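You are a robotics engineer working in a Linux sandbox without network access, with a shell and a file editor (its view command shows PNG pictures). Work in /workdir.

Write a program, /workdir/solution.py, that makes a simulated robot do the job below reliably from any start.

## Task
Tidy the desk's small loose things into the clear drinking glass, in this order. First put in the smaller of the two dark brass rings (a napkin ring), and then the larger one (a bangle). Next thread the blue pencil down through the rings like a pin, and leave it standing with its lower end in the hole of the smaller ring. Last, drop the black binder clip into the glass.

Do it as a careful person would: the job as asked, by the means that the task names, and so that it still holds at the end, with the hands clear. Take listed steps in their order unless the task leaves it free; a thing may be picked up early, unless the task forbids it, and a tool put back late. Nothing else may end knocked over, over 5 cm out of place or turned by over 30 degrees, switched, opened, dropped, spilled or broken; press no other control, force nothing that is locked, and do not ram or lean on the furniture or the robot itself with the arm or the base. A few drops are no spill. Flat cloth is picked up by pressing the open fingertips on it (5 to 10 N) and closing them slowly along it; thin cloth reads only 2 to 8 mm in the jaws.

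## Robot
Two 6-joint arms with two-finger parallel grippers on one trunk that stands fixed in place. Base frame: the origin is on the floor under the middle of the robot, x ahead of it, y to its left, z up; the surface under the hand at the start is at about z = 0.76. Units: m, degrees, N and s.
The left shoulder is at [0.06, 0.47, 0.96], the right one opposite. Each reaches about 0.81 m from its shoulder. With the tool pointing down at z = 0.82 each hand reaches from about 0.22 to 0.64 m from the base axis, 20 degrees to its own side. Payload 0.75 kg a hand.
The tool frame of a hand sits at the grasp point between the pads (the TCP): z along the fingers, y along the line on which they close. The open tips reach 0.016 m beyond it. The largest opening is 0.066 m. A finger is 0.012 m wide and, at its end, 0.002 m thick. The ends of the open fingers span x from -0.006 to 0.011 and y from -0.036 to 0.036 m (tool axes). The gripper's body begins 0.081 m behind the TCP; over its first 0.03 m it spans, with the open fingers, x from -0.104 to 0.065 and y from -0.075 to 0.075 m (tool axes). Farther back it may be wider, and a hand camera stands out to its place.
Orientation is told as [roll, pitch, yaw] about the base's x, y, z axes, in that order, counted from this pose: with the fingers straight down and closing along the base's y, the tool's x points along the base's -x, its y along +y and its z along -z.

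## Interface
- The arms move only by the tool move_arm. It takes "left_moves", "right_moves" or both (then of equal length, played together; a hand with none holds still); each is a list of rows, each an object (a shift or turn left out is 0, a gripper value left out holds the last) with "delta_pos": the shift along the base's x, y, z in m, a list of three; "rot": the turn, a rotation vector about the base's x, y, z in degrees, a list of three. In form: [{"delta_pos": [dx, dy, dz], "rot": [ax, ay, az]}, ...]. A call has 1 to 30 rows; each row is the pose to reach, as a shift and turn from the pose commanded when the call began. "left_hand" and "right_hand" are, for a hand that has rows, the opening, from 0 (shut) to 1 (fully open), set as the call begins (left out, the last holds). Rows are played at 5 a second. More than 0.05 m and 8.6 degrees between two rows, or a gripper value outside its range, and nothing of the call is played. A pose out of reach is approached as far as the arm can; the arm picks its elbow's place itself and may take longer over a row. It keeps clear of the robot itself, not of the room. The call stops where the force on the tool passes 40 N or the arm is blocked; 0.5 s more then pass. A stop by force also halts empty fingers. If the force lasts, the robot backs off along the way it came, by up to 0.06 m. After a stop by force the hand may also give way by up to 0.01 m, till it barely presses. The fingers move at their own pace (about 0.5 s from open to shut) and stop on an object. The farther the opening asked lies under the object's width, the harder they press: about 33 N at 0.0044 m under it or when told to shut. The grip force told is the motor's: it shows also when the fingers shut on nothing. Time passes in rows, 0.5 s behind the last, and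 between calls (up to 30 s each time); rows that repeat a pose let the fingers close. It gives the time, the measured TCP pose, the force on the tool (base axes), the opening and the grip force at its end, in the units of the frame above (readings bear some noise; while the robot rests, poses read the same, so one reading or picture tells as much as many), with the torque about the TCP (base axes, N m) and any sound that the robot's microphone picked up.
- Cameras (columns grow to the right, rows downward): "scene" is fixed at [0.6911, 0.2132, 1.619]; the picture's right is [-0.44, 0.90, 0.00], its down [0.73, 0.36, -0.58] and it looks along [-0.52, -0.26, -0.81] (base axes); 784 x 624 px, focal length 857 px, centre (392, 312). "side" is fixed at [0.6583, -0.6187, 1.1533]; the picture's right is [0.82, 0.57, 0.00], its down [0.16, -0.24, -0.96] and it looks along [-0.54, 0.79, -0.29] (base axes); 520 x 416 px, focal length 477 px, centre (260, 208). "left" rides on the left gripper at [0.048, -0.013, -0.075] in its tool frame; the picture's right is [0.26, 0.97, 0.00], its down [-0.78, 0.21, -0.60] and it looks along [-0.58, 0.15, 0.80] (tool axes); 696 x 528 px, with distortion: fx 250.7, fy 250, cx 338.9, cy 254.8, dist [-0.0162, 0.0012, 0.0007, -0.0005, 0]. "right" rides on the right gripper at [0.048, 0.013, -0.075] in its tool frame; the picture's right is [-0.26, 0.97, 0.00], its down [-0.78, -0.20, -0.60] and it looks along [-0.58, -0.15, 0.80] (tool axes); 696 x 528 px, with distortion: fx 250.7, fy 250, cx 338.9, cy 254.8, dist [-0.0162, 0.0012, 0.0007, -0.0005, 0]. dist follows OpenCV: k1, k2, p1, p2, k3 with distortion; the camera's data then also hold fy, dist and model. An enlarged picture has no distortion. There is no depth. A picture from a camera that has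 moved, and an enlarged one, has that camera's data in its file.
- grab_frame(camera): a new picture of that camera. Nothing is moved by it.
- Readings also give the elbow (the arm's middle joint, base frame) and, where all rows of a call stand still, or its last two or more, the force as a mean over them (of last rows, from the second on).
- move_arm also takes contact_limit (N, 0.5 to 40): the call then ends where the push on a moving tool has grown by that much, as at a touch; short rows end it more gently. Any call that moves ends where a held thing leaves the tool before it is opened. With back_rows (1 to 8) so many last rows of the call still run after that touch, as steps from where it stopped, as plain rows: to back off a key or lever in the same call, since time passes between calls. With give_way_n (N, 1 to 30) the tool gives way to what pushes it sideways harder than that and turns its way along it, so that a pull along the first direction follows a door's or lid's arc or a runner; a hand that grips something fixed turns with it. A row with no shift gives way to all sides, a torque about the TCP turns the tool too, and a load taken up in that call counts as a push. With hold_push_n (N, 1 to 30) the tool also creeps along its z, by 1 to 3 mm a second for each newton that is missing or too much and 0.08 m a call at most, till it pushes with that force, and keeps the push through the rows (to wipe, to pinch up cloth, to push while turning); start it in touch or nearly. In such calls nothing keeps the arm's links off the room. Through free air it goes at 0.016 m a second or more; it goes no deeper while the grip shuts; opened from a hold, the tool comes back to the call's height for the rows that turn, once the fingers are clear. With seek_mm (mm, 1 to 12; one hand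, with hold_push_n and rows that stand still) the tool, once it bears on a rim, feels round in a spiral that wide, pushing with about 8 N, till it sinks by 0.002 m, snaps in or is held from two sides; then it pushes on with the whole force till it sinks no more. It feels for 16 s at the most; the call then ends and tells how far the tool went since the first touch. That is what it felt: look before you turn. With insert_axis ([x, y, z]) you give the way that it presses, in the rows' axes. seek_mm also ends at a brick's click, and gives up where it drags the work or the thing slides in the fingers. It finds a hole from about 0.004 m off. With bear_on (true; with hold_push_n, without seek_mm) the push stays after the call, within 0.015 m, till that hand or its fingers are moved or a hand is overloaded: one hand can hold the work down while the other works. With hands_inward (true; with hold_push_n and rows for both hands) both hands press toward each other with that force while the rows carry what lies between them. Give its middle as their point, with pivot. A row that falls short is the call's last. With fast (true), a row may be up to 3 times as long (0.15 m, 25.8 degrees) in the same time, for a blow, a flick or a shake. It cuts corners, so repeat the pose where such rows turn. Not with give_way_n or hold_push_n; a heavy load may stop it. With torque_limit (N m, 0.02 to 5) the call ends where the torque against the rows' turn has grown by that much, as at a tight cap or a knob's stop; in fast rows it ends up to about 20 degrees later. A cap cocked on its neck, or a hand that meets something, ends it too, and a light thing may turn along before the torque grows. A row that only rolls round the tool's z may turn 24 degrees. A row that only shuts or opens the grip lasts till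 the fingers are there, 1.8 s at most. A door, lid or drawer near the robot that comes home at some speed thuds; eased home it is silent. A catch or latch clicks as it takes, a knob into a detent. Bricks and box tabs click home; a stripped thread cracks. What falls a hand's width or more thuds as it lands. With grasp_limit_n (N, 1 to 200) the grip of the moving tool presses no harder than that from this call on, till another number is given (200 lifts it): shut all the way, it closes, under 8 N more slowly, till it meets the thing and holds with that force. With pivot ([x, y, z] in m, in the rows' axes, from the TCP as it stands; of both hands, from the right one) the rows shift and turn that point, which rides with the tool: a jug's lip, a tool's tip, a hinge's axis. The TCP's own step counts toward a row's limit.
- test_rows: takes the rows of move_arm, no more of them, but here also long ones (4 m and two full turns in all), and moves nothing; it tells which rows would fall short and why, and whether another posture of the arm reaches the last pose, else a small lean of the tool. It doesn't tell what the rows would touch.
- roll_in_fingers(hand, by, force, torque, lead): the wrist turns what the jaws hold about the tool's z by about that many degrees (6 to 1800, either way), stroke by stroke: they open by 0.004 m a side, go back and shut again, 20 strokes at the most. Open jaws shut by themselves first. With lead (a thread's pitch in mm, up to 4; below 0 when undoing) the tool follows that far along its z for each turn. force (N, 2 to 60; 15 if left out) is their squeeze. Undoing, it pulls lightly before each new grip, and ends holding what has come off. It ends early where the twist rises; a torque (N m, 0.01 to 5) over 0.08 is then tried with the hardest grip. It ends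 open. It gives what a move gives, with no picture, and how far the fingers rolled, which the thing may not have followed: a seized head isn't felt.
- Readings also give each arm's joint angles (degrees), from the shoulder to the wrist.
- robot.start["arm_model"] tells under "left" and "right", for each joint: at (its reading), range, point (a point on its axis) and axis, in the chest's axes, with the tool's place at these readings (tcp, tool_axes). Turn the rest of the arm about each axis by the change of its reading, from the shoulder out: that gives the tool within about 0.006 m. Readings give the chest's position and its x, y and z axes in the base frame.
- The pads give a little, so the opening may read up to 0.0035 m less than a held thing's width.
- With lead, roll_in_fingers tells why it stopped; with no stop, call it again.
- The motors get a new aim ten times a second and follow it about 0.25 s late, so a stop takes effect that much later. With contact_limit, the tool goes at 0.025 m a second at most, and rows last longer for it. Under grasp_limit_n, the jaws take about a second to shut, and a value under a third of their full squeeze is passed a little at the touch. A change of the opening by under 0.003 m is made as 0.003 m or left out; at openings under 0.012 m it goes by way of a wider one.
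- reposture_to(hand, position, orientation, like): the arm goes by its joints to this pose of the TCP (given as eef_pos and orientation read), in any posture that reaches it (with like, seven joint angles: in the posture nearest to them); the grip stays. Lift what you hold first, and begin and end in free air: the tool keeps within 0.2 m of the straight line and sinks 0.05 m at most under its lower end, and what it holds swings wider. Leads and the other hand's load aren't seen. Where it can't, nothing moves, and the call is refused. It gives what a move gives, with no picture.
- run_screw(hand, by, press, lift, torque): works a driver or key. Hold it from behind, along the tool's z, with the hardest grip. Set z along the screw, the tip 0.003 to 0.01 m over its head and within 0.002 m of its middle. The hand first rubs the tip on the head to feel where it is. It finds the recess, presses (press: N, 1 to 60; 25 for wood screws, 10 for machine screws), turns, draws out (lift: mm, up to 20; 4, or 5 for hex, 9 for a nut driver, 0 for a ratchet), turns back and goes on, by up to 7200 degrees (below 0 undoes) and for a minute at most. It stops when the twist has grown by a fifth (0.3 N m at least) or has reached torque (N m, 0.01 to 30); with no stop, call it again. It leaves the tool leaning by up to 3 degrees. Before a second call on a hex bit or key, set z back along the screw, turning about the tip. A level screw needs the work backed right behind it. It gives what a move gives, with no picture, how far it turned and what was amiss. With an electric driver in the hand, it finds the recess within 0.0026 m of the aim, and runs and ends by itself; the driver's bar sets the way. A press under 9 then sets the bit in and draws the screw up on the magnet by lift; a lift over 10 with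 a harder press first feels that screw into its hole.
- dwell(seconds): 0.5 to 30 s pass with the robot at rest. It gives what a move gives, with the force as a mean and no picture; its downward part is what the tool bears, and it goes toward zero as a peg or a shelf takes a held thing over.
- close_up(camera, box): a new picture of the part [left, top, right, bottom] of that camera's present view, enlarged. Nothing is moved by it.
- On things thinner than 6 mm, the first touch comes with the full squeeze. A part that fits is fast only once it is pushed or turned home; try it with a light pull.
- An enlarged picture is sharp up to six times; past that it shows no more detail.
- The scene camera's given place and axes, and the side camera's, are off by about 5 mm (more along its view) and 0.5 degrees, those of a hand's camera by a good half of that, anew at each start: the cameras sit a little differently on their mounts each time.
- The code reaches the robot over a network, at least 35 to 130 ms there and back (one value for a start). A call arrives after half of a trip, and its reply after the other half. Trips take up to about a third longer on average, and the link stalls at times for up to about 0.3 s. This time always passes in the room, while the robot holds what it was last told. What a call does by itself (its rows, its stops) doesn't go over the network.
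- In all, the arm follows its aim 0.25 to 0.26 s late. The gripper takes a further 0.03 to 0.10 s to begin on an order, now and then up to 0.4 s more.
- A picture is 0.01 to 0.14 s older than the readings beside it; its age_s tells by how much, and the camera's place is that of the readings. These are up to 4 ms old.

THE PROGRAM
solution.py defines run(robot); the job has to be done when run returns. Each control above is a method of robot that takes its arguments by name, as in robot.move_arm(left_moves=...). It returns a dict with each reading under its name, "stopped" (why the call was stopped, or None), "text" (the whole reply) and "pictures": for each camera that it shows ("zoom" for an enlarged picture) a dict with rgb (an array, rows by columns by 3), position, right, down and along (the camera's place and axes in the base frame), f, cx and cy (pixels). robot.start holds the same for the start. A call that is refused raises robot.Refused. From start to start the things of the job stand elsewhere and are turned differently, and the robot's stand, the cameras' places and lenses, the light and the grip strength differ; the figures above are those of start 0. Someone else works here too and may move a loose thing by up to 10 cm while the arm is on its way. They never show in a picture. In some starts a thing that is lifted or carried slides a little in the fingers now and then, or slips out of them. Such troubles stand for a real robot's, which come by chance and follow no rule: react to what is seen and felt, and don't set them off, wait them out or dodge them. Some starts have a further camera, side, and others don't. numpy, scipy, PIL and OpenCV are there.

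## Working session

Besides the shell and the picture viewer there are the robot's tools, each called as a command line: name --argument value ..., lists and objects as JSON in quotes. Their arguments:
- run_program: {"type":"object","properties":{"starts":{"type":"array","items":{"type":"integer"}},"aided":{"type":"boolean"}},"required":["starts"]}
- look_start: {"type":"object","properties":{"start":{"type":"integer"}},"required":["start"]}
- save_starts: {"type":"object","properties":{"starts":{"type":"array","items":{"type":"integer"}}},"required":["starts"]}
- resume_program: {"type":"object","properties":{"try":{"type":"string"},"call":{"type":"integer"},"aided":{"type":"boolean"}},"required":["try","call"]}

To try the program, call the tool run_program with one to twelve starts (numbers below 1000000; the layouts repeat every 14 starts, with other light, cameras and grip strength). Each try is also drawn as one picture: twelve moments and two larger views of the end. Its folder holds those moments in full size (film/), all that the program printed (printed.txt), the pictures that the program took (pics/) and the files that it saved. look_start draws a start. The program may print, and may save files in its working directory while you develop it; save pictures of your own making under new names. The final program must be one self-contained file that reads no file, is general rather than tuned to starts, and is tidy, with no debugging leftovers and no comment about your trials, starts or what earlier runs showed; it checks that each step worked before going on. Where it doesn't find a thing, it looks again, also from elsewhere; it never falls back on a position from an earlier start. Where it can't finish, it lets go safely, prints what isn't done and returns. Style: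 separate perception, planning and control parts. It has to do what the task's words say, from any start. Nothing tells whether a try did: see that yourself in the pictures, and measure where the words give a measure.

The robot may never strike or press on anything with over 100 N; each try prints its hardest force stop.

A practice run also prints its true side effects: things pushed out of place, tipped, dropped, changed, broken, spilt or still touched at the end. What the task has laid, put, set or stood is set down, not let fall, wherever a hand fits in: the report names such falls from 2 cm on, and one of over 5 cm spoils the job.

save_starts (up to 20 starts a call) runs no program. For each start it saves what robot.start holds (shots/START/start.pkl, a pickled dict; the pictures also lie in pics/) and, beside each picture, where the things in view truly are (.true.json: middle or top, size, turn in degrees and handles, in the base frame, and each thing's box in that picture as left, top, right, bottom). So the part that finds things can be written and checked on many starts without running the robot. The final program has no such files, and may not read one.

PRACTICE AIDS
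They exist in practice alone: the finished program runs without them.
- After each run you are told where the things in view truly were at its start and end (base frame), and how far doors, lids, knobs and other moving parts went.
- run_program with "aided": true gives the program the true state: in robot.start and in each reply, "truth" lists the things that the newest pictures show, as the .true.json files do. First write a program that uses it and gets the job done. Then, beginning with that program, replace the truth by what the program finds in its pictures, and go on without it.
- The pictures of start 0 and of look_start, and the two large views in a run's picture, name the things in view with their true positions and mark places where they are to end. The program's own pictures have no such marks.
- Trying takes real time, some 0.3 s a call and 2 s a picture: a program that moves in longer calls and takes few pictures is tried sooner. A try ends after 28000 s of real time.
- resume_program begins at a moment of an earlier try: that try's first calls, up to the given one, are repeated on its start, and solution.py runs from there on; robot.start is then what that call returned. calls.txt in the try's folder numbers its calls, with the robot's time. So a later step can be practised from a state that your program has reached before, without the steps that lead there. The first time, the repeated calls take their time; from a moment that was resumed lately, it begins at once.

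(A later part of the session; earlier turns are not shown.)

run_program --starts '[27,28,29,30,31,32,33,34,35,36,37,38]' --aided true

```text
start 27: the program ran to its end; ended at 376 s after 253 calls; force stops 0; side effects: none; picture: runs/025_start27/film.png
truly, at the start (base frame, m): napkin ring middle [0.39, -0.152, 0.766], turned 102.0 degrees; tumbler middle [0.36, 0.026, 0.806], turned 104.0 degrees; brass bangle middle [0.508, -0.069, 0.766], turned -155.0 degrees; pencil middle [0.338, 0.182, 0.764], turned -89.0 degrees; binder clip middle [0.558, 0.039, 0.768], turned -68.0 degrees; letter middle [0.51, -0.345, 0.787], its own corners [[0.373, -0.268, 0.79], [0.401, -0.455, 0.77], [0.647, -0.422, 0.789], [0.618, -0.235, 0.766]], 100% lying open; stapled manual middle [0.525, -0.31, 0.763], turned -82.0 degrees
truly, at the end (base frame, m): napkin ring middle [0.364, 0.02, 0.778], turned -27.0 degrees; tumbler middle [0.366, 0.026, 0.806], turned 100.0 degrees; brass bangle middle [0.367, 0.026, 0.828], turned 73.0 degrees; pencil middle [0.343, 0.045, 0.847], turned -61.0 degrees; binder clip middle [0.376, 0.031, 0.793], turned 99.0 degrees; letter middle [0.51, -0.345, 0.787], its own corners [[0.373, -0.268, 0.79], [0.401, -0.455, 0.77], [0.647, -0.422, 0.789], [0.618, -0.235, 0.766]], 100% lying open; keyboard middle [0.545, -0.425, 0.778], turned -52.0 degrees; legal pad middle [0.47, -0.58, 0.763], turned 10.0 degrees; stapled manual middle [0.525, -0.31, 0.763], turned -82.0 degrees; file folder middle [0.57, 0.45, 0.764], turned -30.0 degrees; keyboard enter key middle [0.585, -0.472, 0.786], slid to -0.0 (shut 0.0, open 0.003); stapled report middle [0.6, 0.42, 0.773], turned -70.0 degrees; file folder middle [0.61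, 0.426, 0.781], turned 14.0 degrees; letter middle [0.65, 0.42, 0.803], its own corners [[0.474, 0.413, 0.803], [0.613, 0.247, 0.803], [0.826, 0.427, 0.803], [0.688, 0.592, 0.803]], 100% lying open; stapled report middle [0.64, 0.42, 0.79], turned -30.0 degrees; file folder middle [0.65, 0.402, 0.798], turned 58.0 degrees
truly, parts that move: keyboard enter key slides from 0 (shut) to 3 (open) mm: -0 at the start, -0 to -0 on the way, -0 at the end; monitor power key slides from 0 (shut) to 3 (open) mm: -0 at the start, -0 to -0 on the way, -0 at the end; keyboard tray slides from 0 (shut) to 280 (open) mm: 0 at the start, 0 to 0 on the way, 0 at the end; keyboard print key slides from 0 (shut) to 3 (open) mm: -0 at the start, -0 to -0 on the way, -0 at the end

start 28: the program ran to its end; ended at 389 s after 273 calls; force stops 0; side effects: none; picture: runs/025_start28/film.png
truly, at the start (base frame, m): napkin ring middle [0.239, -0.02, 0.766], turned 6.0 degrees; tumbler middle [0.391, 0.005, 0.806], turned 66.0 degrees; brass bangle middle [0.275, -0.122, 0.766], turned 121.0 degrees; pencil middle [0.239, 0.182, 0.764], turned 73.0 degrees; binder clip middle [0.484, -0.068, 0.768], turned 14.0 degrees; lid middle [0.575, 0.03, 0.844], turned -90.0 degrees; lid middle [0.54, -0.03, 0.799], turned -90.0 degrees; vitamin bottle middle [0.575, 0.03, 0.804], turned -90.0 degrees; balm jar middle [0.54, -0.03, 0.781], turned -90.0 degrees; usb stick middle [0.54, -0.2, 0.764], turned -20.0 degrees; monitor middle [0.7, -0.215, 0.975], turned -88.0 degrees; lid middle [0.67, 0.09, 0.879], turned -90.0 degrees; stapled report middle [0.5, 0.32, 0.773], turned -70.0 degrees
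truly, at the end (base frame, m): napkin ring middle [0.396, -0.007, 0.778], turned -90.0 degrees; tumbler middle [0.392, -0.001, 0.806], turned 67.0 degrees; brass bangle middle [0.393, -0.001, 0.834], turned -146.0 degrees; pencil middle [0.363, 0.001, 0.848], turned 1.0 degrees; binder clip middle [0.403, 0.0, 0.8], turned -83.0 degrees; letter middle [0.41, -0.445, 0.787], its own corners [[0.273, -0.368, 0.79], [0.301, -0.555, 0.77], [0.547, -0.522, 0.789], [0.518, -0.335, 0.766]], 100% lying open; stapled manual middle [0.425, -0.41, 0.763], turned -82.0 degrees; keyboard middle [0.445, -0.525, 0.778], turned -52.0 degrees; file folder middle [0.47, 0.35, 0.764], turned -30.0 degrees; keyboard enter key middle [0.486, -0.572, 0.786], slid to -0.0 (shut 0.0, open 0.003); file folder middle [0.51, 0.326, 0.781], turned 14.0 degrees; stapled report middle [0.5, 0.32, 0.773], turned -70.0 degrees; letter middle [0.55, 0.32, 0.803], its own corners [[0.374, 0.313, 0.803], [0.512, 0.148, 0.803], [0.726, 0.327, 0.803], [0.587, 0.492, 0.803]], 100% lying open; stapled report middle [0.54, 0.32, 0.79], turned -30.0 degrees; file folder middle [0.55, 0.302, 0.798], turned 58.0 degrees; keyboard print key middle [0.551, -0.563, 0.786], slid to -0.0 (shut 0.0, open 0.003)
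truly, parts that move: keyboard enter key slides from 0 (shut) to 3 (open) mm: -0 at the start, -0 to -0 on the way, -0 at the end; keyboard print key slides from 0 (shut) to 3 (open) mm: -0 at the start, -0 to -0 on the way, -0 at the end; computer eject key slides from 0 (shut) to 3 (open) mm: -0 at the start, -0 to -0 on the way, -0 at the end; computer backup key slides from 0 (shut) to 3 (open) mm: -0 at the start, -0 to -0 on the way, -0 at the end; monitor power key slides from 0 (shut) to 3 (open) mm: -0 at the start, -0 to -0 on the way, -0 at the end

start 29: the program ran to its end; ended at 368 s after 273 calls; force stops 0; side effects: none; picture: runs/025_start29/film.png
truly, at the start (base frame, m): napkin ring middle [0.239, -0.064, 0.766], turned 177.0 degrees; tumbler middle [0.328, 0.035, 0.806], turned 72.0 degrees; brass bangle middle [0.459, 0.037, 0.766], turned 16.0 degrees; pencil middle [0.374, 0.234, 0.764], turned -179.0 degrees; binder clip middle [0.418, -0.116, 0.768], turned 176.0 degrees; lid middle [0.575, 0.13, 0.844], turned -90.0 degrees; lid middle [0.54, 0.07, 0.799], turned -90.0 degrees; balm jar middle [0.54, 0.07, 0.781], turned -90.0 degrees; vitamin bottle middle [0.575, 0.13, 0.804], turned -90.0 degrees; lid middle [0.67, 0.19, 0.879], turned -90.0 degrees; letter middle [0.41, -0.345, 0.787], its own corners [[0.273, -0.268, 0.79], [0.301, -0.455, 0.77], [0.547, -0.422, 0.789], [0.518, -0.235, 0.766]], 100% lying open; monitor middle [0.7, -0.115, 0.975], turned -88.0 degrees; usb stick middle [0.54, -0.1, 0.764], turned -20.0 degrees; file folder middle [0.55, 0.402, 0.798], turned 58.0 degrees; stapled manual middle [0.425, -0.31, 0.763], turned -82.0 degrees; ink bottle middle [0.67, 0.19, 0.821], turned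 -90.0 degrees
truly, at the end (base frame, m): napkin ring middle [0.33, 0.033, 0.778], turned -75.0 degrees; tumbler middle [0.329, 0.035, 0.806], turned 71.0 degrees; brass bangle middle [0.33, 0.035, 0.832], turned -50.0 degrees; pencil middle [0.318, 0.062, 0.846], turned -68.0 degrees; binder clip middle [0.3, 0.032, 0.799], turned 97.0 degrees; letter middle [0.41, -0.345, 0.787], its own corners [[0.273, -0.268, 0.79], [0.301, -0.455, 0.77], [0.547, -0.422, 0.789], [0.518, -0.235, 0.766]], 100% lying open; keyboard middle [0.445, -0.425, 0.778], turned -52.0 degrees; keyboard enter key middle [0.485, -0.472, 0.786], slid to -0.0 (shut 0.0, open 0.003); file folder middle [0.47, 0.45, 0.764], turned -30.0 degrees; stapled manual middle [0.425, -0.31, 0.763], turned -82.0 degrees; legal pad middle [0.37, -0.58, 0.763], turned 10.0 degrees; file folder middle [0.51, 0.426, 0.781], turned 14.0 degrees; stapled report middle [0.5, 0.42, 0.773], turned -70.0 degrees; letter middle [0.55, 0.42, 0.803], its own corners [[0.374, 0.413, 0.803], [0.513, 0.248, 0.803], [0.726, 0.427, 0.803], [0.588, 0.592, 0.803]], 100% lying open; stapled report middle [0.54, 0.42, 0.79], turned -30.0 degrees; file folder middle [0.55, 0.402, 0.798], turned 58.0 degrees
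truly, parts that move: monitor power key slides from 0 (shut) to 3 (open) mm: -0 at the start, -0 to -0 on the way, -0 at the end; keyboard enter key slides from 0 (shut) to 3 (open) mm: -0 at the start, -0 to -0 on the way, -0 at the end; keyboard print key slides from 0 (shut) to 3 (open) mm: -0 at the start, -0 to -0 on the way, -0 at the end

start 30: the program ran to its end; ended at 442 s after 319 calls; force stops 0; side effects: none; picture: runs/025_start30/film.png
truly, at the start (base frame, m): napkin ring middle [0.265, 0.001, 0.766], turned 59.0 degrees; tumbler middle [0.418, 0.05, 0.806], turned 180.0 degrees; brass bangle middle [0.271, -0.223, 0.766], turned -155.0 degrees; pencil middle [0.404, 0.125, 0.764], turned 177.0 degrees; binder clip middle [0.52, -0.136, 0.768], turned -154.0 degrees; lid middle [0.575, 0.03, 0.844], turned -90.0 degrees; monitor middle [0.7, -0.215, 0.975], turned -88.0 degrees; lid middle [0.54, -0.03, 0.799], turned -90.0 degrees; vitamin bottle middle [0.575, 0.03, 0.804], turned -90.0 degrees; letter middle [0.41, -0.445, 0.787], its own corners [[0.273, -0.368, 0.79], [0.301, -0.555, 0.77], [0.547, -0.522, 0.789], [0.518, -0.335, 0.766]], 100% lying open; usb stick middle [0.54, -0.2, 0.764], turned -20.0 degrees; balm jar middle [0.54, -0.03, 0.781], turned -90.0 degrees; file folder middle [0.55, 0.302, 0.798], turned 58.0 degrees; stapled report middle [0.5, 0.32, 0.773], turned -70.0 degrees; stapled manual middle [0.425, -0.41, 0.763], turned -82.0 degrees; file folder middle [0.51, 0.326, 0.781], turned 14.0 degrees
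truly, at the end (base frame, m): napkin ring middle [0.416, 0.054, 0.778], turned 97.0 degrees; tumbler middle [0.419, 0.051, 0.806], turned 178.0 degrees; brass bangle middle [0.42, 0.051, 0.834], turned 121.0 degrees; pencil middle [0.421, 0.022, 0.846], turned 97.0 degrees; binder clip middle [0.415, 0.059, 0.84], turned -121.0 degrees; letter middle [0.41, -0.445, 0.787], its own corners [[0.273, -0.368, 0.79], [0.301, -0.555, 0.77], [0.547, -0.522, 0.789], [0.518, -0.335, 0.766]], 100% lying open; stapled manual middle [0.425, -0.41, 0.763], turned -82.0 degrees; keyboard middle [0.445, -0.525, 0.778], turned -52.0 degrees; file folder middle [0.47, 0.35, 0.764], turned -30.0 degrees; keyboard enter key middle [0.486, -0.572, 0.786], slid to -0.0 (shut 0.0, open 0.003); file folder middle [0.51, 0.326, 0.781], turned 14.0 degrees; stapled report middle [0.5, 0.32, 0.773], turned -70.0 degrees; letter middle [0.55, 0.32, 0.803], its own corners [[0.374, 0.313, 0.803], [0.512, 0.148, 0.803], [0.726, 0.327, 0.803], [0.587, 0.492, 0.803]], 100% lying open; stapled report middle [0.54, 0.32, 0.79], turned -30.0 degrees; file folder middle [0.55, 0.302, 0.798], turned 58.0 degrees; keyboard print key middle [0.551, -0.563, 0.786], slid to -0.0 (shut 0.0, open 0.003)
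truly, parts that move: keyboard enter key slides from 0 (shut) to 3 (open) mm: -0 at the start, -0 to -0 on the way, -0 at the end; computer backup key slides from 0 (shut) to 3 (open) mm: -0 at the start, -0 to -0 on the way, -0 at the end; keyboard print key slides from 0 (shut) to 3 (open) mm: -0 at the start, -0 to -0 on the way, -0 at the end; monitor power key slides from 0 (shut) to 3 (open) mm: -0 at the start, -0 to -0 on the way, -0 at the end

start 31: the program did not end by itself; ended at 204 s after 167 calls; force stops 0; side effects: none; picture: runs/025_start31/film.png
truly, at the start (base frame, m): napkin ring middle [0.337, -0.112, 0.766], turned -177.0 degrees; tumbler middle [0.396, 0.072, 0.806], turned 77.0 degrees; brass bangle middle [0.422, -0.054, 0.766], turned -98.0 degrees; pencil middle [0.272, 0.172, 0.764], turned -104.0 degrees; binder clip middle [0.53, 0.008, 0.768], turned -166.0 degrees; lid middle [0.575, 0.13, 0.844], turned -90.0 degrees; lid middle [0.54, 0.07, 0.799], turned -90.0 degrees; balm jar middle [0.54, 0.07, 0.781], turned -90.0 degrees; vitamin bottle middle [0.575, 0.13, 0.804], turned -90.0 degrees; lid middle [0.67, 0.19, 0.879], turned -90.0 degrees; letter middle [0.41, -0.345, 0.787], its own corners [[0.273, -0.268, 0.79], [0.301, -0.455, 0.77], [0.547, -0.422, 0.789], [0.518, -0.235, 0.766]], 100% lying open; monitor middle [0.7, -0.115, 0.975], turned -88.0 degrees; stapled manual middle [0.425, -0.31, 0.763], turned -82.0 degrees; keyboard tray middle [0.412, 0.007, 0.663], slid to 0.0 (shut 0.0, open 0.28); usb stick middle [0.54, -0.1, 0.764], turned -20.0 degrees; ink bottle middle [0.67, 0.19, 0.821], turned -90.0 degrees
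truly, at the end (base frame, m): napkin ring middle [0.395, 0.068, 0.778], turned -26.0 degrees; tumbler middle [0.396, 0.072, 0.806], turned 77.0 degrees; brass bangle middle [0.397, 0.072, 0.834], turned -54.0 degrees; pencil middle [0.378, 0.094, 0.847], turned -62.0 degrees; binder clip middle [0.53, 0.008, 0.768], turned -166.0 degrees; keyboard tray middle [0.412, 0.007, 0.663], slid to 0.0 (shut 0.0, open 0.28); lid middle [0.54, 0.07, 0.799], turned -90.0 degrees; balm jar middle [0.54, 0.07, 0.781], turned -90.0 degrees; usb stick middle [0.54, -0.1, 0.764], turned -20.0 degrees; lid middle [0.575, 0.13, 0.844], turned -90.0 degrees; file folder middle [0.47, 0.45, 0.764], turned -30.0 degrees; vitamin bottle middle [0.575, 0.13, 0.804], turned -90.0 degrees; file folder middle [0.51, 0.426, 0.781], turned 14.0 degrees; stapled report middle [0.5, 0.42, 0.773], turned -70.0 degrees; letter middle [0.55, 0.42, 0.803], its own corners [[0.374, 0.413, 0.803], [0.513, 0.248, 0.803], [0.726, 0.427, 0.803], [0.588, 0.592, 0.803]], 100% lying open; stapled report middle [0.54, 0.42, 0.79], turned -30.0 degrees
truly, parts that move: keyboard tray slides from 0 (shut) to 280 (open) mm: 0 at the start, 0 to 0 on the way, 0 at the end; monitor power key slides from 0 (shut) to 3 (open) mm: -0 at the start, -0 to -0 on the way, -0 at the end; keyboard enter key slides from 0 (shut) to 3 (open) mm: -0 at the start, -0 to -0 on the way, -0 at the end; computer eject key slides from 0 (shut) to 3 (open) mm: -0 at the start, -0 to -0 on the way, -0 at the end

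start 32: the program ran to its end; ended at 489 s after 343 calls; force stops 0; side effects: none; picture: runs/025_start32/film.png
truly, at the start (base frame, m): napkin ring middle [0.333, -0.12, 0.766], turned -119.0 degrees; tumbler middle [0.33, 0.1, 0.806], turned -90.0 degrees; brass bangle middle [0.37, -0.009, 0.766], turned -115.0 degrees; pencil middle [0.314, 0.17, 0.764], turned 174.0 degrees; binder clip middle [0.472, -0.007, 0.768], turned 180.0 degrees; lid middle [0.575, 0.13, 0.844], turned -90.0 degrees; lid middle [0.54, 0.07, 0.799], turned -90.0 degrees; balm jar middle [0.54, 0.07, 0.781], turned -90.0 degrees; letter middle [0.41, -0.345, 0.787], its own corners [[0.273, -0.268, 0.79], [0.301, -0.455, 0.77], [0.547, -0.422, 0.789], [0.518, -0.235, 0.766]], 100% lying open; vitamin bottle middle [0.575, 0.13, 0.804], turned -90.0 degrees; stapled manual middle [0.425, -0.31, 0.763], turned -82.0 degrees; usb stick middle [0.54, -0.1, 0.764], turned -20.0 degrees; monitor middle [0.7, -0.115, 0.975], turned -88.0 degrees; lid middle [0.67, 0.19, 0.879], turned -90.0 degrees; keyboard middle [0.445, -0.425, 0.778], turned -52.0 degrees; glasses case middle [0.65, 0.07, 0.78], turned -80.0 degrees
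truly, at the end (base frame, m): napkin ring middle [0.318, 0.101, 0.778], turned 107.0 degrees; tumbler middle [0.314, 0.096, 0.806], turned -77.0 degrees; brass bangle middle [0.314, 0.097, 0.824], turned -3.0 degrees; pencil middle [0.289, 0.083, 0.845], turned 36.0 degrees; binder clip middle [0.308, 0.079, 0.805], turned 64.0 degrees; letter middle [0.41, -0.345, 0.787], its own corners [[0.273, -0.268, 0.79], [0.301, -0.455, 0.77], [0.547, -0.422, 0.789], [0.518, -0.235, 0.766]], 100% lying open; keyboard middle [0.445, -0.425, 0.778], turned -52.0 degrees; keyboard enter key middle [0.485, -0.472, 0.786], slid to -0.0 (shut 0.0, open 0.003); stapled manual middle [0.425, -0.31, 0.763], turned -82.0 degrees; legal pad middle [0.37, -0.58, 0.763], turned 10.0 degrees; file folder middle [0.51, 0.426, 0.781], turned 14.0 degrees; stapled report middle [0.5, 0.42, 0.773], turned -70.0 degrees; letter middle [0.55, 0.42, 0.803], its own corners [[0.374, 0.413, 0.803], [0.513, 0.248, 0.803], [0.726, 0.427, 0.803], [0.588, 0.592, 0.803]], 100% lying open; stapled report middle [0.54, 0.42, 0.79], turned -30.0 degrees; file folder middle [0.55, 0.402, 0.798], turned 58.0 degrees; keyboard print key middle [0.551, -0.463, 0.786], slid to -0.0 (shut 0.0, open 0.003)
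truly, parts that move: monitor power key slides from 0 (shut) to 3 (open) mm: -0 at the start, -0 to -0 on the way, -0 at the end; keyboard enter key slides from 0 (shut) to 3 (open) mm: -0 at the start, -0 to -0 on the way, -0 at the end; keyboard print key slides from 0 (shut) to 3 (open) mm: -0 at the start, -0 to -0 on the way, -0 at the end
the binder clip has moved
the glass does not stand still, or is not to be seen; trying again
the glass does not stand still, or is not to be seen

start 33: the program ran to its end; ended at 446 s after 329 calls; force stops 0; side effects: none; picture: runs/025_start33/film.png
truly, at the start (base frame, m): napkin ring middle [0.394, -0.091, 0.766], turned -115.0 degrees; tumbler middle [0.43, 0.0, 0.806], turned -90.0 degrees; brass bangle middle [0.506, -0.208, 0.766], turned 36.0 degrees; pencil middle [0.392, 0.098, 0.764], turned -30.0 degrees; binder clip middle [0.512, -0.068, 0.768], turned 87.0 degrees; lid middle [0.675, 0.03, 0.844], turned -90.0 degrees; lid middle [0.64, -0.03, 0.799], turned -90.0 degrees; balm jar middle [0.64, -0.03, 0.781], turned -90.0 degrees; vitamin bottle middle [0.675, 0.03, 0.804], turned -90.0 degrees; stapled report middle [0.6, 0.32, 0.773], turned -70.0 degrees; letter middle [0.51, -0.445, 0.787], its own corners [[0.373, -0.368, 0.79], [0.401, -0.555, 0.77], [0.647, -0.522, 0.789], [0.618, -0.335, 0.766]], 100% lying open; file folder middle [0.61, 0.326, 0.781], turned 14.0 degrees; file folder middle [0.57, 0.35, 0.764], turned -30.0 degrees; stapled manual middle [0.525, -0.41, 0.763], turned -82.0 degrees; file folder middle [0.65, 0.302, 0.798], turned 58.0 degrees
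truly, at the end (base frame, m): napkin ring middle [0.432, -0.003, 0.778], turned -8.0 degrees; tumbler middle [0.431, 0.0, 0.806], turned -90.0 degrees; brass bangle middle [0.433, 0.0, 0.834], turned -48.0 degrees; pencil middle [0.422, 0.027, 0.846], turned -76.0 degrees; binder clip middle [0.432, -0.007, 0.823], turned 104.0 degrees; letter middle [0.51, -0.445, 0.787], its own corners [[0.373, -0.368, 0.79], [0.401, -0.555, 0.77], [0.647, -0.522, 0.789], [0.618, -0.335, 0.766]], 100% lying open; stapled manual middle [0.525, -0.41, 0.763], turned -82.0 degrees; keyboard middle [0.545, -0.525, 0.778], turned -52.0 degrees; file folder middle [0.57, 0.35, 0.764], turned -30.0 degrees; keyboard enter key middle [0.586, -0.572, 0.786], slid to -0.0 (shut 0.0, open 0.003); legal pad middle [0.47, -0.68, 0.763], turned 10.0 degrees; stapled report middle [0.6, 0.32, 0.773], turned -70.0 degrees; file folder middle [0.61, 0.326, 0.781], turned 14.0 degrees; letter middle [0.65, 0.32, 0.803], its own corners [[0.474, 0.313, 0.803], [0.612, 0.148, 0.803], [0.826, 0.327, 0.803], [0.687, 0.492, 0.803]], 100% lying open; stapled report middle [0.64, 0.32, 0.79], turned -30.0 degrees
truly, parts that move: keyboard enter key slides from 0 (shut) to 3 (open) mm: -0 at the start, -0 to -0 on the way, -0 at the end; computer eject key slides from 0 (shut) to 3 (open) mm: -0 at the start, -0 to -0 on the way, -0 at the end; monitor power key slides from 0 (shut) to 3 (open) mm: -0 at the start, -0 to -0 on the way, -0 at the end; computer backup key slides from 0 (shut) to 3 (open) mm: -0 at the start, -0 to -0 on the way, -0 at the end

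start 34: the simulator could not run this start; take another

start 35: the simulator could not run this start; take another

start 36: the program ran to its end; ended at 401 s after 272 calls; force stops 0; side effects: none; picture: runs/025_start36/film.png
truly, at the start (base frame, m): napkin ring middle [0.24, -0.051, 0.766], turned 170.0 degrees; tumbler middle [0.453, 0.099, 0.806], turned 178.0 degrees; brass bangle middle [0.372, -0.116, 0.766], turned -123.0 degrees; pencil middle [0.249, 0.13, 0.764], turned 95.0 degrees; binder clip middle [0.442, 0.0, 0.768], turned 26.0 degrees; lid middle [0.575, 0.13, 0.844], turned -90.0 degrees; lid middle [0.54, 0.07, 0.799], turned -90.0 degrees; letter middle [0.41, -0.345, 0.787], its own corners [[0.273, -0.268, 0.79], [0.301, -0.455, 0.77], [0.547, -0.422, 0.789], [0.518, -0.235, 0.766]], 100% lying open; stapled manual middle [0.425, -0.31, 0.763], turned -82.0 degrees; balm jar middle [0.54, 0.07, 0.781], turned -90.0 degrees; vitamin bottle middle [0.575, 0.13, 0.804], turned -90.0 degrees; usb stick middle [0.54, -0.1, 0.764], turned -20.0 degrees; monitor middle [0.7, -0.115, 0.975], turned -88.0 degrees; lid middle [0.67, 0.19, 0.879], turned -90.0 degrees; keyboard middle [0.445, -0.425, 0.778], turned -52.0 degrees; keyboard tray middle [0.412, 0.007, 0.663], slid to 0.0 (shut 0.0, open 0.28)
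truly, at the end (base frame, m): napkin ring middle [0.452, 0.104, 0.778], turned 81.0 degrees; tumbler middle [0.453, 0.099, 0.806], turned 178.0 degrees; brass bangle middle [0.453, 0.099, 0.834], turned 48.0 degrees; pencil middle [0.452, 0.126, 0.853], turned -113.0 degrees; binder clip middle [0.457, 0.091, 0.791], turned 141.0 degrees; letter middle [0.41, -0.345, 0.787], its own corners [[0.273, -0.268, 0.79], [0.301, -0.455, 0.77], [0.547, -0.422, 0.789], [0.518, -0.235, 0.766]], 100% lying open; keyboard middle [0.445, -0.425, 0.778], turned -52.0 degrees; keyboard enter key middle [0.485, -0.472, 0.786], slid to -0.0 (shut 0.0, open 0.003); legal pad middle [0.37, -0.58, 0.763], turned 10.0 degrees; stapled manual middle [0.425, -0.31, 0.763], turned -82.0 degrees; file folder middle [0.47, 0.45, 0.764], turned -30.0 degrees; file folder middle [0.51, 0.426, 0.781], turned 14.0 degrees; stapled report middle [0.5, 0.42, 0.773], turned -70.0 degrees; letter middle [0.55, 0.42, 0.803], its own corners [[0.374, 0.413, 0.803], [0.513, 0.248, 0.803], [0.726, 0.427, 0.803], [0.588, 0.592, 0.803]], 100% lying open; stapled report middle [0.54, 0.42, 0.79], turned -30.0 degrees; file folder middle [0.55, 0.402, 0.798], turned 58.0 degrees
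truly, parts that move: keyboard tray slides from 0 (shut) to 280 (open) mm: 0 at the start, 0 to 0 on the way, 0 at the end; monitor power key slides from 0 (shut) to 3 (open) mm: -0 at the start, -0 to -0 on the way, -0 at the end; keyboard enter key slides from 0 (shut) to 3 (open) mm: -0 at the start, -0 to -0 on the way, -0 at the end; keyboard print key slides from 0 (shut) to 3 (open) mm: -0 at the start, -0 to -0 on the way, -0 at the end
a move was stopped: stopped in row 3 (left hand): the held thing left the tool; the commanded pose is now the measured one
the pencil has slipped

start 37: the program ran to its end; ended at 442 s after 288 calls; force stops 0; side effects: none; picture: runs/025_start37/film.png
truly, at the start (base frame, m): napkin ring middle [0.384, -0.01, 0.766], turned 152.0 degrees; tumbler middle [0.268, 0.086, 0.806], turned 3.0 degrees; brass bangle middle [0.329, -0.12, 0.766], turned -69.0 degrees; pencil middle [0.393, 0.192, 0.764], turned 176.0 degrees; binder clip middle [0.465, -0.085, 0.768], turned -78.0 degrees; letter middle [0.41, -0.345, 0.787], its own corners [[0.273, -0.268, 0.79], [0.301, -0.455, 0.77], [0.547, -0.422, 0.789], [0.518, -0.235, 0.766]], 100% lying open; stapled manual middle [0.425, -0.31, 0.763], turned -82.0 degrees; usb stick middle [0.54, -0.1, 0.764], turned -20.0 degrees; lid middle [0.575, 0.13, 0.844], turned -90.0 degrees; monitor middle [0.7, -0.115, 0.975], turned -88.0 degrees; lid middle [0.54, 0.07, 0.799], turned -90.0 degrees; vitamin bottle middle [0.575, 0.13, 0.804], turned -90.0 degrees; balm jar middle [0.54, 0.07, 0.781], turned -90.0 degrees; keyboard middle [0.445, -0.425, 0.778], turned -52.0 degrees; lid middle [0.67, 0.19, 0.879], turned -90.0 degrees; file folder middle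 [0.55, 0.402, 0.798], turned 58.0 degrees
truly, at the end (base frame, m): napkin ring middle [0.269, 0.085, 0.778], turned -5.0 degrees; tumbler middle [0.268, 0.087, 0.806], turned 0.0 degrees; brass bangle middle [0.268, 0.088, 0.834], turned -61.0 degrees; pencil middle [0.266, 0.104, 0.852], turned -78.0 degrees; binder clip middle [0.276, 0.076, 0.81], turned -151.0 degrees; letter middle [0.41, -0.345, 0.787], its own corners [[0.273, -0.268, 0.79], [0.301, -0.455, 0.77], [0.547, -0.422, 0.789], [0.518, -0.235, 0.766]], 100% lying open; keyboard middle [0.445, -0.425, 0.778], turned -52.0 degrees; keyboard enter key middle [0.485, -0.472, 0.786], slid to -0.0 (shut 0.0, open 0.003); stapled manual middle [0.425, -0.31, 0.763], turned -82.0 degrees; file folder middle [0.47, 0.45, 0.764], turned -30.0 degrees; legal pad middle [0.37, -0.58, 0.763], turned 10.0 degrees; file folder middle [0.51, 0.426, 0.781], turned 14.0 degrees; stapled report middle [0.5, 0.42, 0.773], turned -70.0 degrees; letter middle [0.55, 0.42, 0.803], its own corners [[0.374, 0.413, 0.803], [0.513, 0.248, 0.803], [0.726, 0.427, 0.803], [0.588, 0.592, 0.803]], 100% lying open; stapled report middle [0.54, 0.42, 0.79], turned -30.0 degrees; file folder middle [0.55, 0.402, 0.798], turned 58.0 degrees
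truly, parts that move: monitor power key slides from 0 (shut) to 3 (open) mm: -0 at the start, -0 to -0 on the way, -0 at the end; keyboard enter key slides from 0 (shut) to 3 (open) mm: -0 at the start, -0 to -0 on the way, -0 at the end; keyboard print key slides from 0 (shut) to 3 (open) mm: -0 at the start, -0 to -0 on the way, -0 at the end; keyboard tray slides from 0 (shut) to 280 (open) mm: 0 at the start, 0 to 0 on the way, 0 at the end
the binder clip is not where it was
the fingers missed the binder clip
the binder clip is not where it was

start 38: the simulator could not run this start; take another
```

```bash
cd /workdir && ls runs | tail -20 && wc -l src/*.py && cat dev/tail.py && cat dev/lg.sh && tail -30 runs/025_start31/log.txt | cut -c1-220 && cat runs/025_start31/printed.txt | tail -20
```

```text
023_start5
023_start6
024_start21
024_start22
024_start23
024_start24
024_start25
024_start26
025_start27
025_start28
025_start29
025_start30
025_start31
025_start32
025_start33
025_start34
025_start35
025_start36
025_start37
025_start38
   243 src/00_base.py
   171 src/10_camera.py
   363 src/20_things.py
   267 src/25_room.py
    74 src/27_watch.py
   450 src/30_plan.py
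   161 src/40_control.py
   237 src/45_hands.py
   161 src/50_job.py
  2127 total


# ---- development only
import pickle, time, traceback
np.set_printoptions(precision=4, suppress=True, linewidth=200)
_log = open('log.txt', 'w'); _rec = []; _truth = {}; _job = [None]; _others = {}
_KIND = {'napkin ring': RING, 'brass bangle': BANGLE, 'tumbler': GLASS, 'pencil': PENCIL, 'binder clip': CLIP}
_print = print
def print(*a):
    _print(*a); _say('PRINT', *a)
def _yp(axes):
    yaw = azimuth_of(axes[:, 1]) - 90
    return f'yaw {yaw % 360:.0f} p {np.degrees(np.arctan2(axes[:, 2] @ heading(yaw), -axes[2, 2])):.0f}'
def _f(x):
    if isinstance(x, Thing): return f'<{x.kind[:6]} {x.point.round(4)} {x.way.round(2)} s{x.score:.2f}>'
    if isinstance(x, Arm): return x.side
    if isinstance(x, Grip): return f'G({x.kind[:6]} p{x.pitch:.0f} r{x.round:.0f} b{x.back} l{x.roll:.0f})'
    if isinstance(x, Pick): return f'Pick({x.arm and x.arm.side} {_f(x.grip)} yaw {x.yaw:.0f} c{x.cost:.1f} relay {_f(x.relay)})'
    if isinstance(x, Pose): return f'Pose({_f(x.pos)} {_f(x.axes)} c{x.cost:.1f})'
    if isinstance(x, View): return 'view'
    if isinstance(x, np.ndarray): return _yp(x) if x.shape == (3, 3) else str(x.round(4)) if x.size < 7 else f'arr{x.shape}'
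    if isinstance(x, (list, tuple)): return '[' + ' '.join(map(_f, x)) + ']'
    if isinstance(x, float): return f'{x:.4f}'
    return str(x)[:60]
def _say(*a):
    j = _job[0]
    _print(f'{j.rig.reading["clock"]:6.1f}' if j else '', *a, file=_log, flush=True)
def _wrap(owner, name, state=False, top=False):
    g = globals()
    fn = g[name] if owner is None else getattr(owner, name)
    def w(*a, **k):
        if top and _depth[0]: return fn(*a, **k)
        _depth[0] += owner is Planner
        try: r = fn(*a, **k)
        except Exception as e:
            _say(name, '!!', type(e).__name__, e); raise
        finally: _depth[0] -= owner is Planner
        arm = next((x.arm if isinstance(x, Pick) else x for x in a if isinstance(x, (Arm, Pick))), None)
        _say(name, _f([x for x in a[owner is not None:] if not isinstance(x, (View, list))]), '->', _f(r), f'| {arm.pos.round(4)} gap {arm.gap:.4f} F {np.round(arm.read("wrist_force"))}' if state and arm else '')
        return r
    if owner is None: g[name] = w
    else: setattr(owner, name, w)
_depth = [0]
for _n in ('pick', 'release', 'viewpoint', 'pushing', 'pencil_line'): _wrap(Planner, _n, top=True)
for _n in ('travel', 'set_down', 'hover', 'push_down', 'thread', 'put_in', 'take', 'two_views'): _wrap(Hands, _n, state=True)
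for _n in ('bring', 'inspect'): _wrap(Job, _n)
for _n in ('trim', 'grip', 'feel'): _wrap(Arm, _n, state=True)
_drive = Arm.drive
def _newdrive(self, aims, gap=None):
    _drive(self, aims, gap)
    if self.pos[2] < 0.80 or (self.gap < 0.002 and self.pos[2] < 0.89): _say('   low', self.pos.round(4), 'F', np.round(self.read('wrist_force')), 'lag', (self.command - self.q).round(2), 'slack', self.slack.round(1))
Arm.drive = _newdrive
for _n in ('thing', 'glass', 'glance', 'glass_moved'): _wrap(Watch, _n)
for _n in ('fit_ring', 'fit_upright_pencil', 'fit_standing_pencil', 'fit_dark_lump'): _wrap(None, _n)
_align = align
def align(view, *a):
    v, m = _align(view, *a); g = a[0].point
    _say('align', f'{m:.2f}', 'shift', (1000 * (view.position + view.axes @ v.axes.T @ (g - v.position) - g)).round(1), 'tilt', turn_between(view.axes, v.axes).round(1), f'grain {1000 * v.grain(g):.2f}')
    _rec[-1] = _rec[-1][:5] + ((v.position, v.axes, m),)
    return v, m
_look = Eyes.look
def _keep(self, camera, points=None):
    v = _look(self, camera, points); _rec.append((camera, _job[0].rig.reading['clock'], v, dict(_truth), dict(_job[0].room.things) if _job[0].room else {}, None))
    _say('  pic', len(_rec) - 1, camera, 'call', _job[0].rig.robot.n); return v
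Eyes.look = _keep
class _Robot:
    def __init__(s, r): s.r = r; s.start = r.start; s.Refused = r.Refused; s.n = 0; s.odd = None
    def move_arm(s, **k):
        s.n += 1; r = s.r.move_arm(**k)
        if r['stopped']: _say('STOPPED call', s.n, r['stopped'])
        odd = [l for l in r['text'].split('\n') if l and not l.startswith(('left_', 'right_', 'clock', 'chest', 'truth', 'truly'))]
        if odd and odd != s.odd: _say('TEXT', str(odd)[:300])
        s.odd = odd
        return r
    def grab_frame(s, **k): return s.seen(s.r.grab_frame(**k))
    def close_up(s, **k): return s.seen(s.r.close_up(**k))
    def seen(s, r):
        s.n += 1
        for t in r.get('truth') or []:
            if t['name'] in _KIND:
                new = (t['centre'], t['yaw'], t['tilt'])
                if _truth.get(t['name']) != new: _say('  TRUE', t['name'], *new)
                _truth[t['name']] = new
            elif 'centre' in t:
                old = _others.setdefault(t['name'], [])
                if all(norm(np.subtract(t['centre'], c)) > 0.0015 for c in old):
                    if old and _job[0] and getattr(_job[0], 'room', None): _say('  OTHER', t['name'], t['centre'], t.get('tilt'))
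                    old.append(t['centre'])
        return r
_init = Job.__init__
def _newinit(self, robot):
    self.rig = Rig(robot); self.room = None; _job[0] = self; _init(self, robot)
Job.__init__ = _newinit
_run = run
def run(robot):
    t0 = time.process_time()
    try: _run(_Robot(robot))
    except Exception: _say(traceback.format_exc()); _print(traceback.format_exc()[-600:])
    j = _job[0]
    if j and j.room: _say('END', _f(list(j.room.things.values())), j.room.inside, 'cpu', round(time.process_time() - t0))
    out = []
    for cam, t, v, tr, th, al in _rec:
        d = dict(v.__dict__); g = j.eyes.gains[cam]
        d['rgb'] = cv2.imencode('.png', np.clip(np.round(v.rgb / g), 0, 255).astype(np.uint8))[1]; d['clear'] = cv2.imencode('.png', v.clear.astype(np.uint8))[1]
        out.append(dict(al=al, cam=cam, t=t, view=d, gains=g, truth=tr, things={k: (x.point, x.way) for k, x in th.items()}))
    pickle.dump(out, open('rec.pkl', 'wb'))
#!/bin/sh
# lg.sh RUN FROM TO : filtered log between two clock times
awk -v a=${2:-0} -v b=${3:-9999} '$1+0>=a && $1+0<=b' /workdir/runs/$1/log.txt | grep -v -e 'joints allow' -e ' trim ' -e '  low ' -e 'zzzz' | grep -v -e "${X:-zzzz}" | sed 's/ -> None//; s/\] \+/] /g; s/  \+/ /g' | cut -c1-${W:-170}
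 186.8   pic 31 scene call 154
 186.8 align 0.54 shift [ 7.4 -6.2 -0.3] tilt [-0.  -0.3 -0. ] grain 0.40
 186.8   pic 32 right call 155
 186.8 align 0.43 shift [5.5 2.6 3.2] tilt [-1.5  0.5 -0. ] grain 0.60
 186.8 fit_upright_pencil [<pencil [0.3868 0.0834 0.7972] [-0.01 -0.01 -1.  ] s2.00> 0.0040] -> <pencil [0.3854 0.0838 0.7991] [-0. -0. -1.] s2.00> 
 186.8 TEXT ["left joints allow a turn about the tool's z of: [180.0, -160.0]"]
 189.7 trim [[0.3922 0.0886 0.9202]] -> None | [0.3925 0.0889 0.9201] gap 0.0060 F [-6.  6.  5.]
 189.7   TRUE pencil [0.392, 0.073, 0.865] -65.0 92
 189.7   pic 33 scene call 158
 189.7 align 0.52 shift [ 8.5 -7.7  2.1] tilt [-0.3 -0.3 -0. ] grain 0.40
 189.7   pic 34 right call 159
 189.7 align 0.41 shift [6.6 3.3 2. ] tilt [-1.7  0.8  0. ] grain 0.60
 189.7 fit_upright_pencil [<pencil [0.3864 0.0844 0.7746] [-0. -0. -1.] s2.00> 0.0040] -> <pencil [0.3854 0.0844 0.7746] [-0. -0. -1.] s2.00> 
 191.7 grip [0.0280] -> None | [0.3927 0.0886 0.9203] gap 0.0281 F [-7.  7.  7.]
 193.1 TEXT ["left joints allow a turn about the tool's z of: [190.0, -150.0]"]
 200.5 TEXT ["left joints allow a turn about the tool's z of: [190.0, -160.0]"]
 201.9 travel [left [0.3  0.42 1.06] yaw 0 p 0] -> None | [0.3011 0.4195 1.0611] gap 0.0281 F [ 0. -1. -9.]
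 201.9 thread [] -> None 
 201.9 bring [pencil] -> None 
 201.9 viewpoint [right []] -> Pose([0.2817 0.0078 0.9252] yaw 30 p 16 c1.2) 
 201.9 TEXT ["right joints allow a turn about the tool's z of: [130.0, -220.0]"]
 203.4 travel [right [0.2817 0.0078 0.9252] yaw 30 p 16 0.0660] -> None | [0.2809 0.0045 0.9238] gap 0.0660 F [ -5. -18.  -3.]
 203.4   TRUE napkin ring [0.395, 0.068, 0.778] -26.0 0
 203.4   TRUE brass bangle [0.397, 0.072, 0.834] -54.0 33
 203.4   TRUE pencil [0.378, 0.094, 0.847] -62.0 118
 203.4   pic 35 scene call 166
 203.4 align 0.56 shift [ 7.3 -7.2 -0.1] tilt [-0.3  0.3  0. ] grain 0.34
 203.4   pic 36 right call 167
 203.4 align 0.45 shift [6.2 1.9 2.2] tilt [-1.7  1.1 -0. ] grain 0.48
 203.4 two_views [right [napkin ring] 0.1000] -> [view view] | [0.2809 0.0045 0.9238] gap 0.0660 F [ -5. -18.  -3.]
```

```bash
cd /workdir && cat src/50_job.py
```

```text
# ======================================================================================
# The job
# ======================================================================================


class Job:
    """Puts the things into the glass one by one, and looks how each has come to lie before going on."""

    ORDER = (RING, BANGLE, PENCIL, CLIP)
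    LOOKOUTS = ((0.31, 0.2, 1.04), (0.47, 0.2, 1.04), (0.36, 0.32, 1.04), (0.4, 0.12, 1.02))
    TRIES, PUSHES = 10, 2

    def __init__(self, robot):
        self.rig = Rig(robot)
        self.eyes = Eyes(self.rig)
        self.room = self.survey()
        self.watch, self.planner = Watch(self.eyes, self.room), Planner(self.rig, self.room, self.eyes)
        self.hands = Hands(self.rig, self.room, self.watch, self.planner)

    def survey(self):
        """Look at the desk from above with all cameras, till every thing is found."""
        shots = list(self.eyes.first)
        for count, place in enumerate(self.LOOKOUTS):
            for arm in self.rig.arms.values():
                arm.follow(in_rows(arm.kin, np.linspace(arm.q, arm.kin.joints(arm.on_own_side(place), TOOL_DOWN), 40)))
            shots += [self.eyes.shoot(camera) for camera in self.eyes.gains]
            things = self.eyes.calibrate(shots) if count else {}
            if len(things) == len(SURE):
                break
        if GLASS not in things:
            raise Trouble("the glass was not found")
        return Room([self.eyes.corrected(shot) for shot in shots], things)

    def inspect(self, kind):
        """Look into the glass for a thing, and at what it may have shifted there."""
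        glass = self.room.things[GLASS].point
        near, far = sorted(self.rig.arms.values(), key=lambda arm: norm(arm.pos - glass))
        try:
            views = self.hands.two_views(near, (RING,), 0.1)
        except Trouble:
            self.hands.park()
            views = self.hands.two_views(far, (RING,), 0.1)
        for other in {kind} | self.room.inside - {RING}:
            self.watch.in_glass(views, other)
        self.planner.review()

    def locate(self, kind):
        """Find a thing on the desk or in the glass, from more and more places; tells whether it was found.

        One that has left the desk is sought in the glass first, but for the clip, which is hard to make out there.
        """
        if kind not in self.room.things and kind != CLIP:
            self.inspect(kind)
        if kind not in self.room.inside:
            self.hands.park()
            self.watch.glance()
        if kind not in self.room.things:
            self.inspect(kind)
        for place in self.LOOKOUTS:
            for arm in self.rig.arms.values():
                if kind not in self.room.things:
                    self.hands.park()
                    self.hands.travel(arm, arm.on_own_side(place), TOOL_DOWN, FULL_GAP)
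                    self.watch.glance(arm.side)
        return kind in self.room.things

    def bring(self, kind):
        """Take a thing into the glass, or to a place on the desk from which it can be taken there."""
        self.hands.park()
        self.planner.review()
        pick = self.planner.pick(kind)
        if not np.isfinite(pick.cost):
            raise Trouble(f"the {kind} can't be reached")
        self.planner.failed.append(pick)
        self.hands.take(pick)
        if pick.relay:
            self.hands.set_down(pick.relay)
        else:
            self.deliver(self.hands.thread if kind == PENCIL else self.hands.put_in)
        self.planner.failed.pop()

    def deliver(self, action):
        """Bring what is held into the glass; if that fails with the thing still in hand, look again and try anew."""
        try:
            action()
        except Trouble as trouble:
            self.hands.check_hold()
            if not self.hands.held:
                raise
            print(f"{trouble}; trying again")
            self.hands.park()
            self.hands.glance()
            self.planner.review()
            action()

    def fault(self, kind):
        """What is wrong with the way a thing lies; or None."""
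        if kind not in self.room.inside:
            return f"the {kind} is not in the glass"
        thing, ring = self.room.things[kind], self.room.things[RING]
        if kind == PENCIL:
            crossing = thing.point + thing.way * (ring.point - thing.point)[2] / thing.way[2]
            if norm(crossing - ring.point) > RADIUS[RING] + 0.002:
                return "the pencil's end is not in the napkin ring"
        elif thing.point[2] > self.room.things[GLASS].point[2]:
            return f"the {kind} lies on the mouth of the glass"
        return None

    def sticks_up(self, kind):
        """Whether the bangle stands too steeply for the other things to pass, or the clip has caught on it."""
        thing = self.room.things[kind]
        return kind == BANGLE and angle_between(thing.way, UP) > 38 or kind == CLIP and thing.point[2] > RIM_Z - 0.012

    def do(self, kind):
        pushes = 0
        for _ in range(self.TRIES):
            try:
                self.hands.empty()
                if not self.locate(kind):
                    break
                if kind not in self.room.inside:
                    self.bring(kind)
                elif pushes < self.PUSHES and self.sticks_up(kind):
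                    pushes += 1
                    self.hands.push_down(kind)
                    self.inspect(kind)
                else:
                    break
            except Trouble as trouble:
                print(trouble)
        if kind not in self.room.inside:
            raise Trouble(f"the {kind} could not be {'brought in' if kind in self.room.things else 'found'}")

    def finish(self):
        """Leave the hands empty and clear of everything."""
        for _ in range(3):
            try:
                self.hands.empty()
                self.hands.park()
                return
            except Trouble as trouble:
                print(trouble)


def run(robot):
    try:
        job = Job(robot)
    except Trouble as trouble:
        print(f"Nothing is done: {trouble}")
        return
    try:
        for kind in job.ORDER:
            job.do(kind)
    except Trouble as trouble:
        print(f"Given up: {trouble}")
    finally:
        job.finish()
    for fault in filter(None, map(job.fault, job.ORDER)):
        print(f"Not done: {fault}")
```

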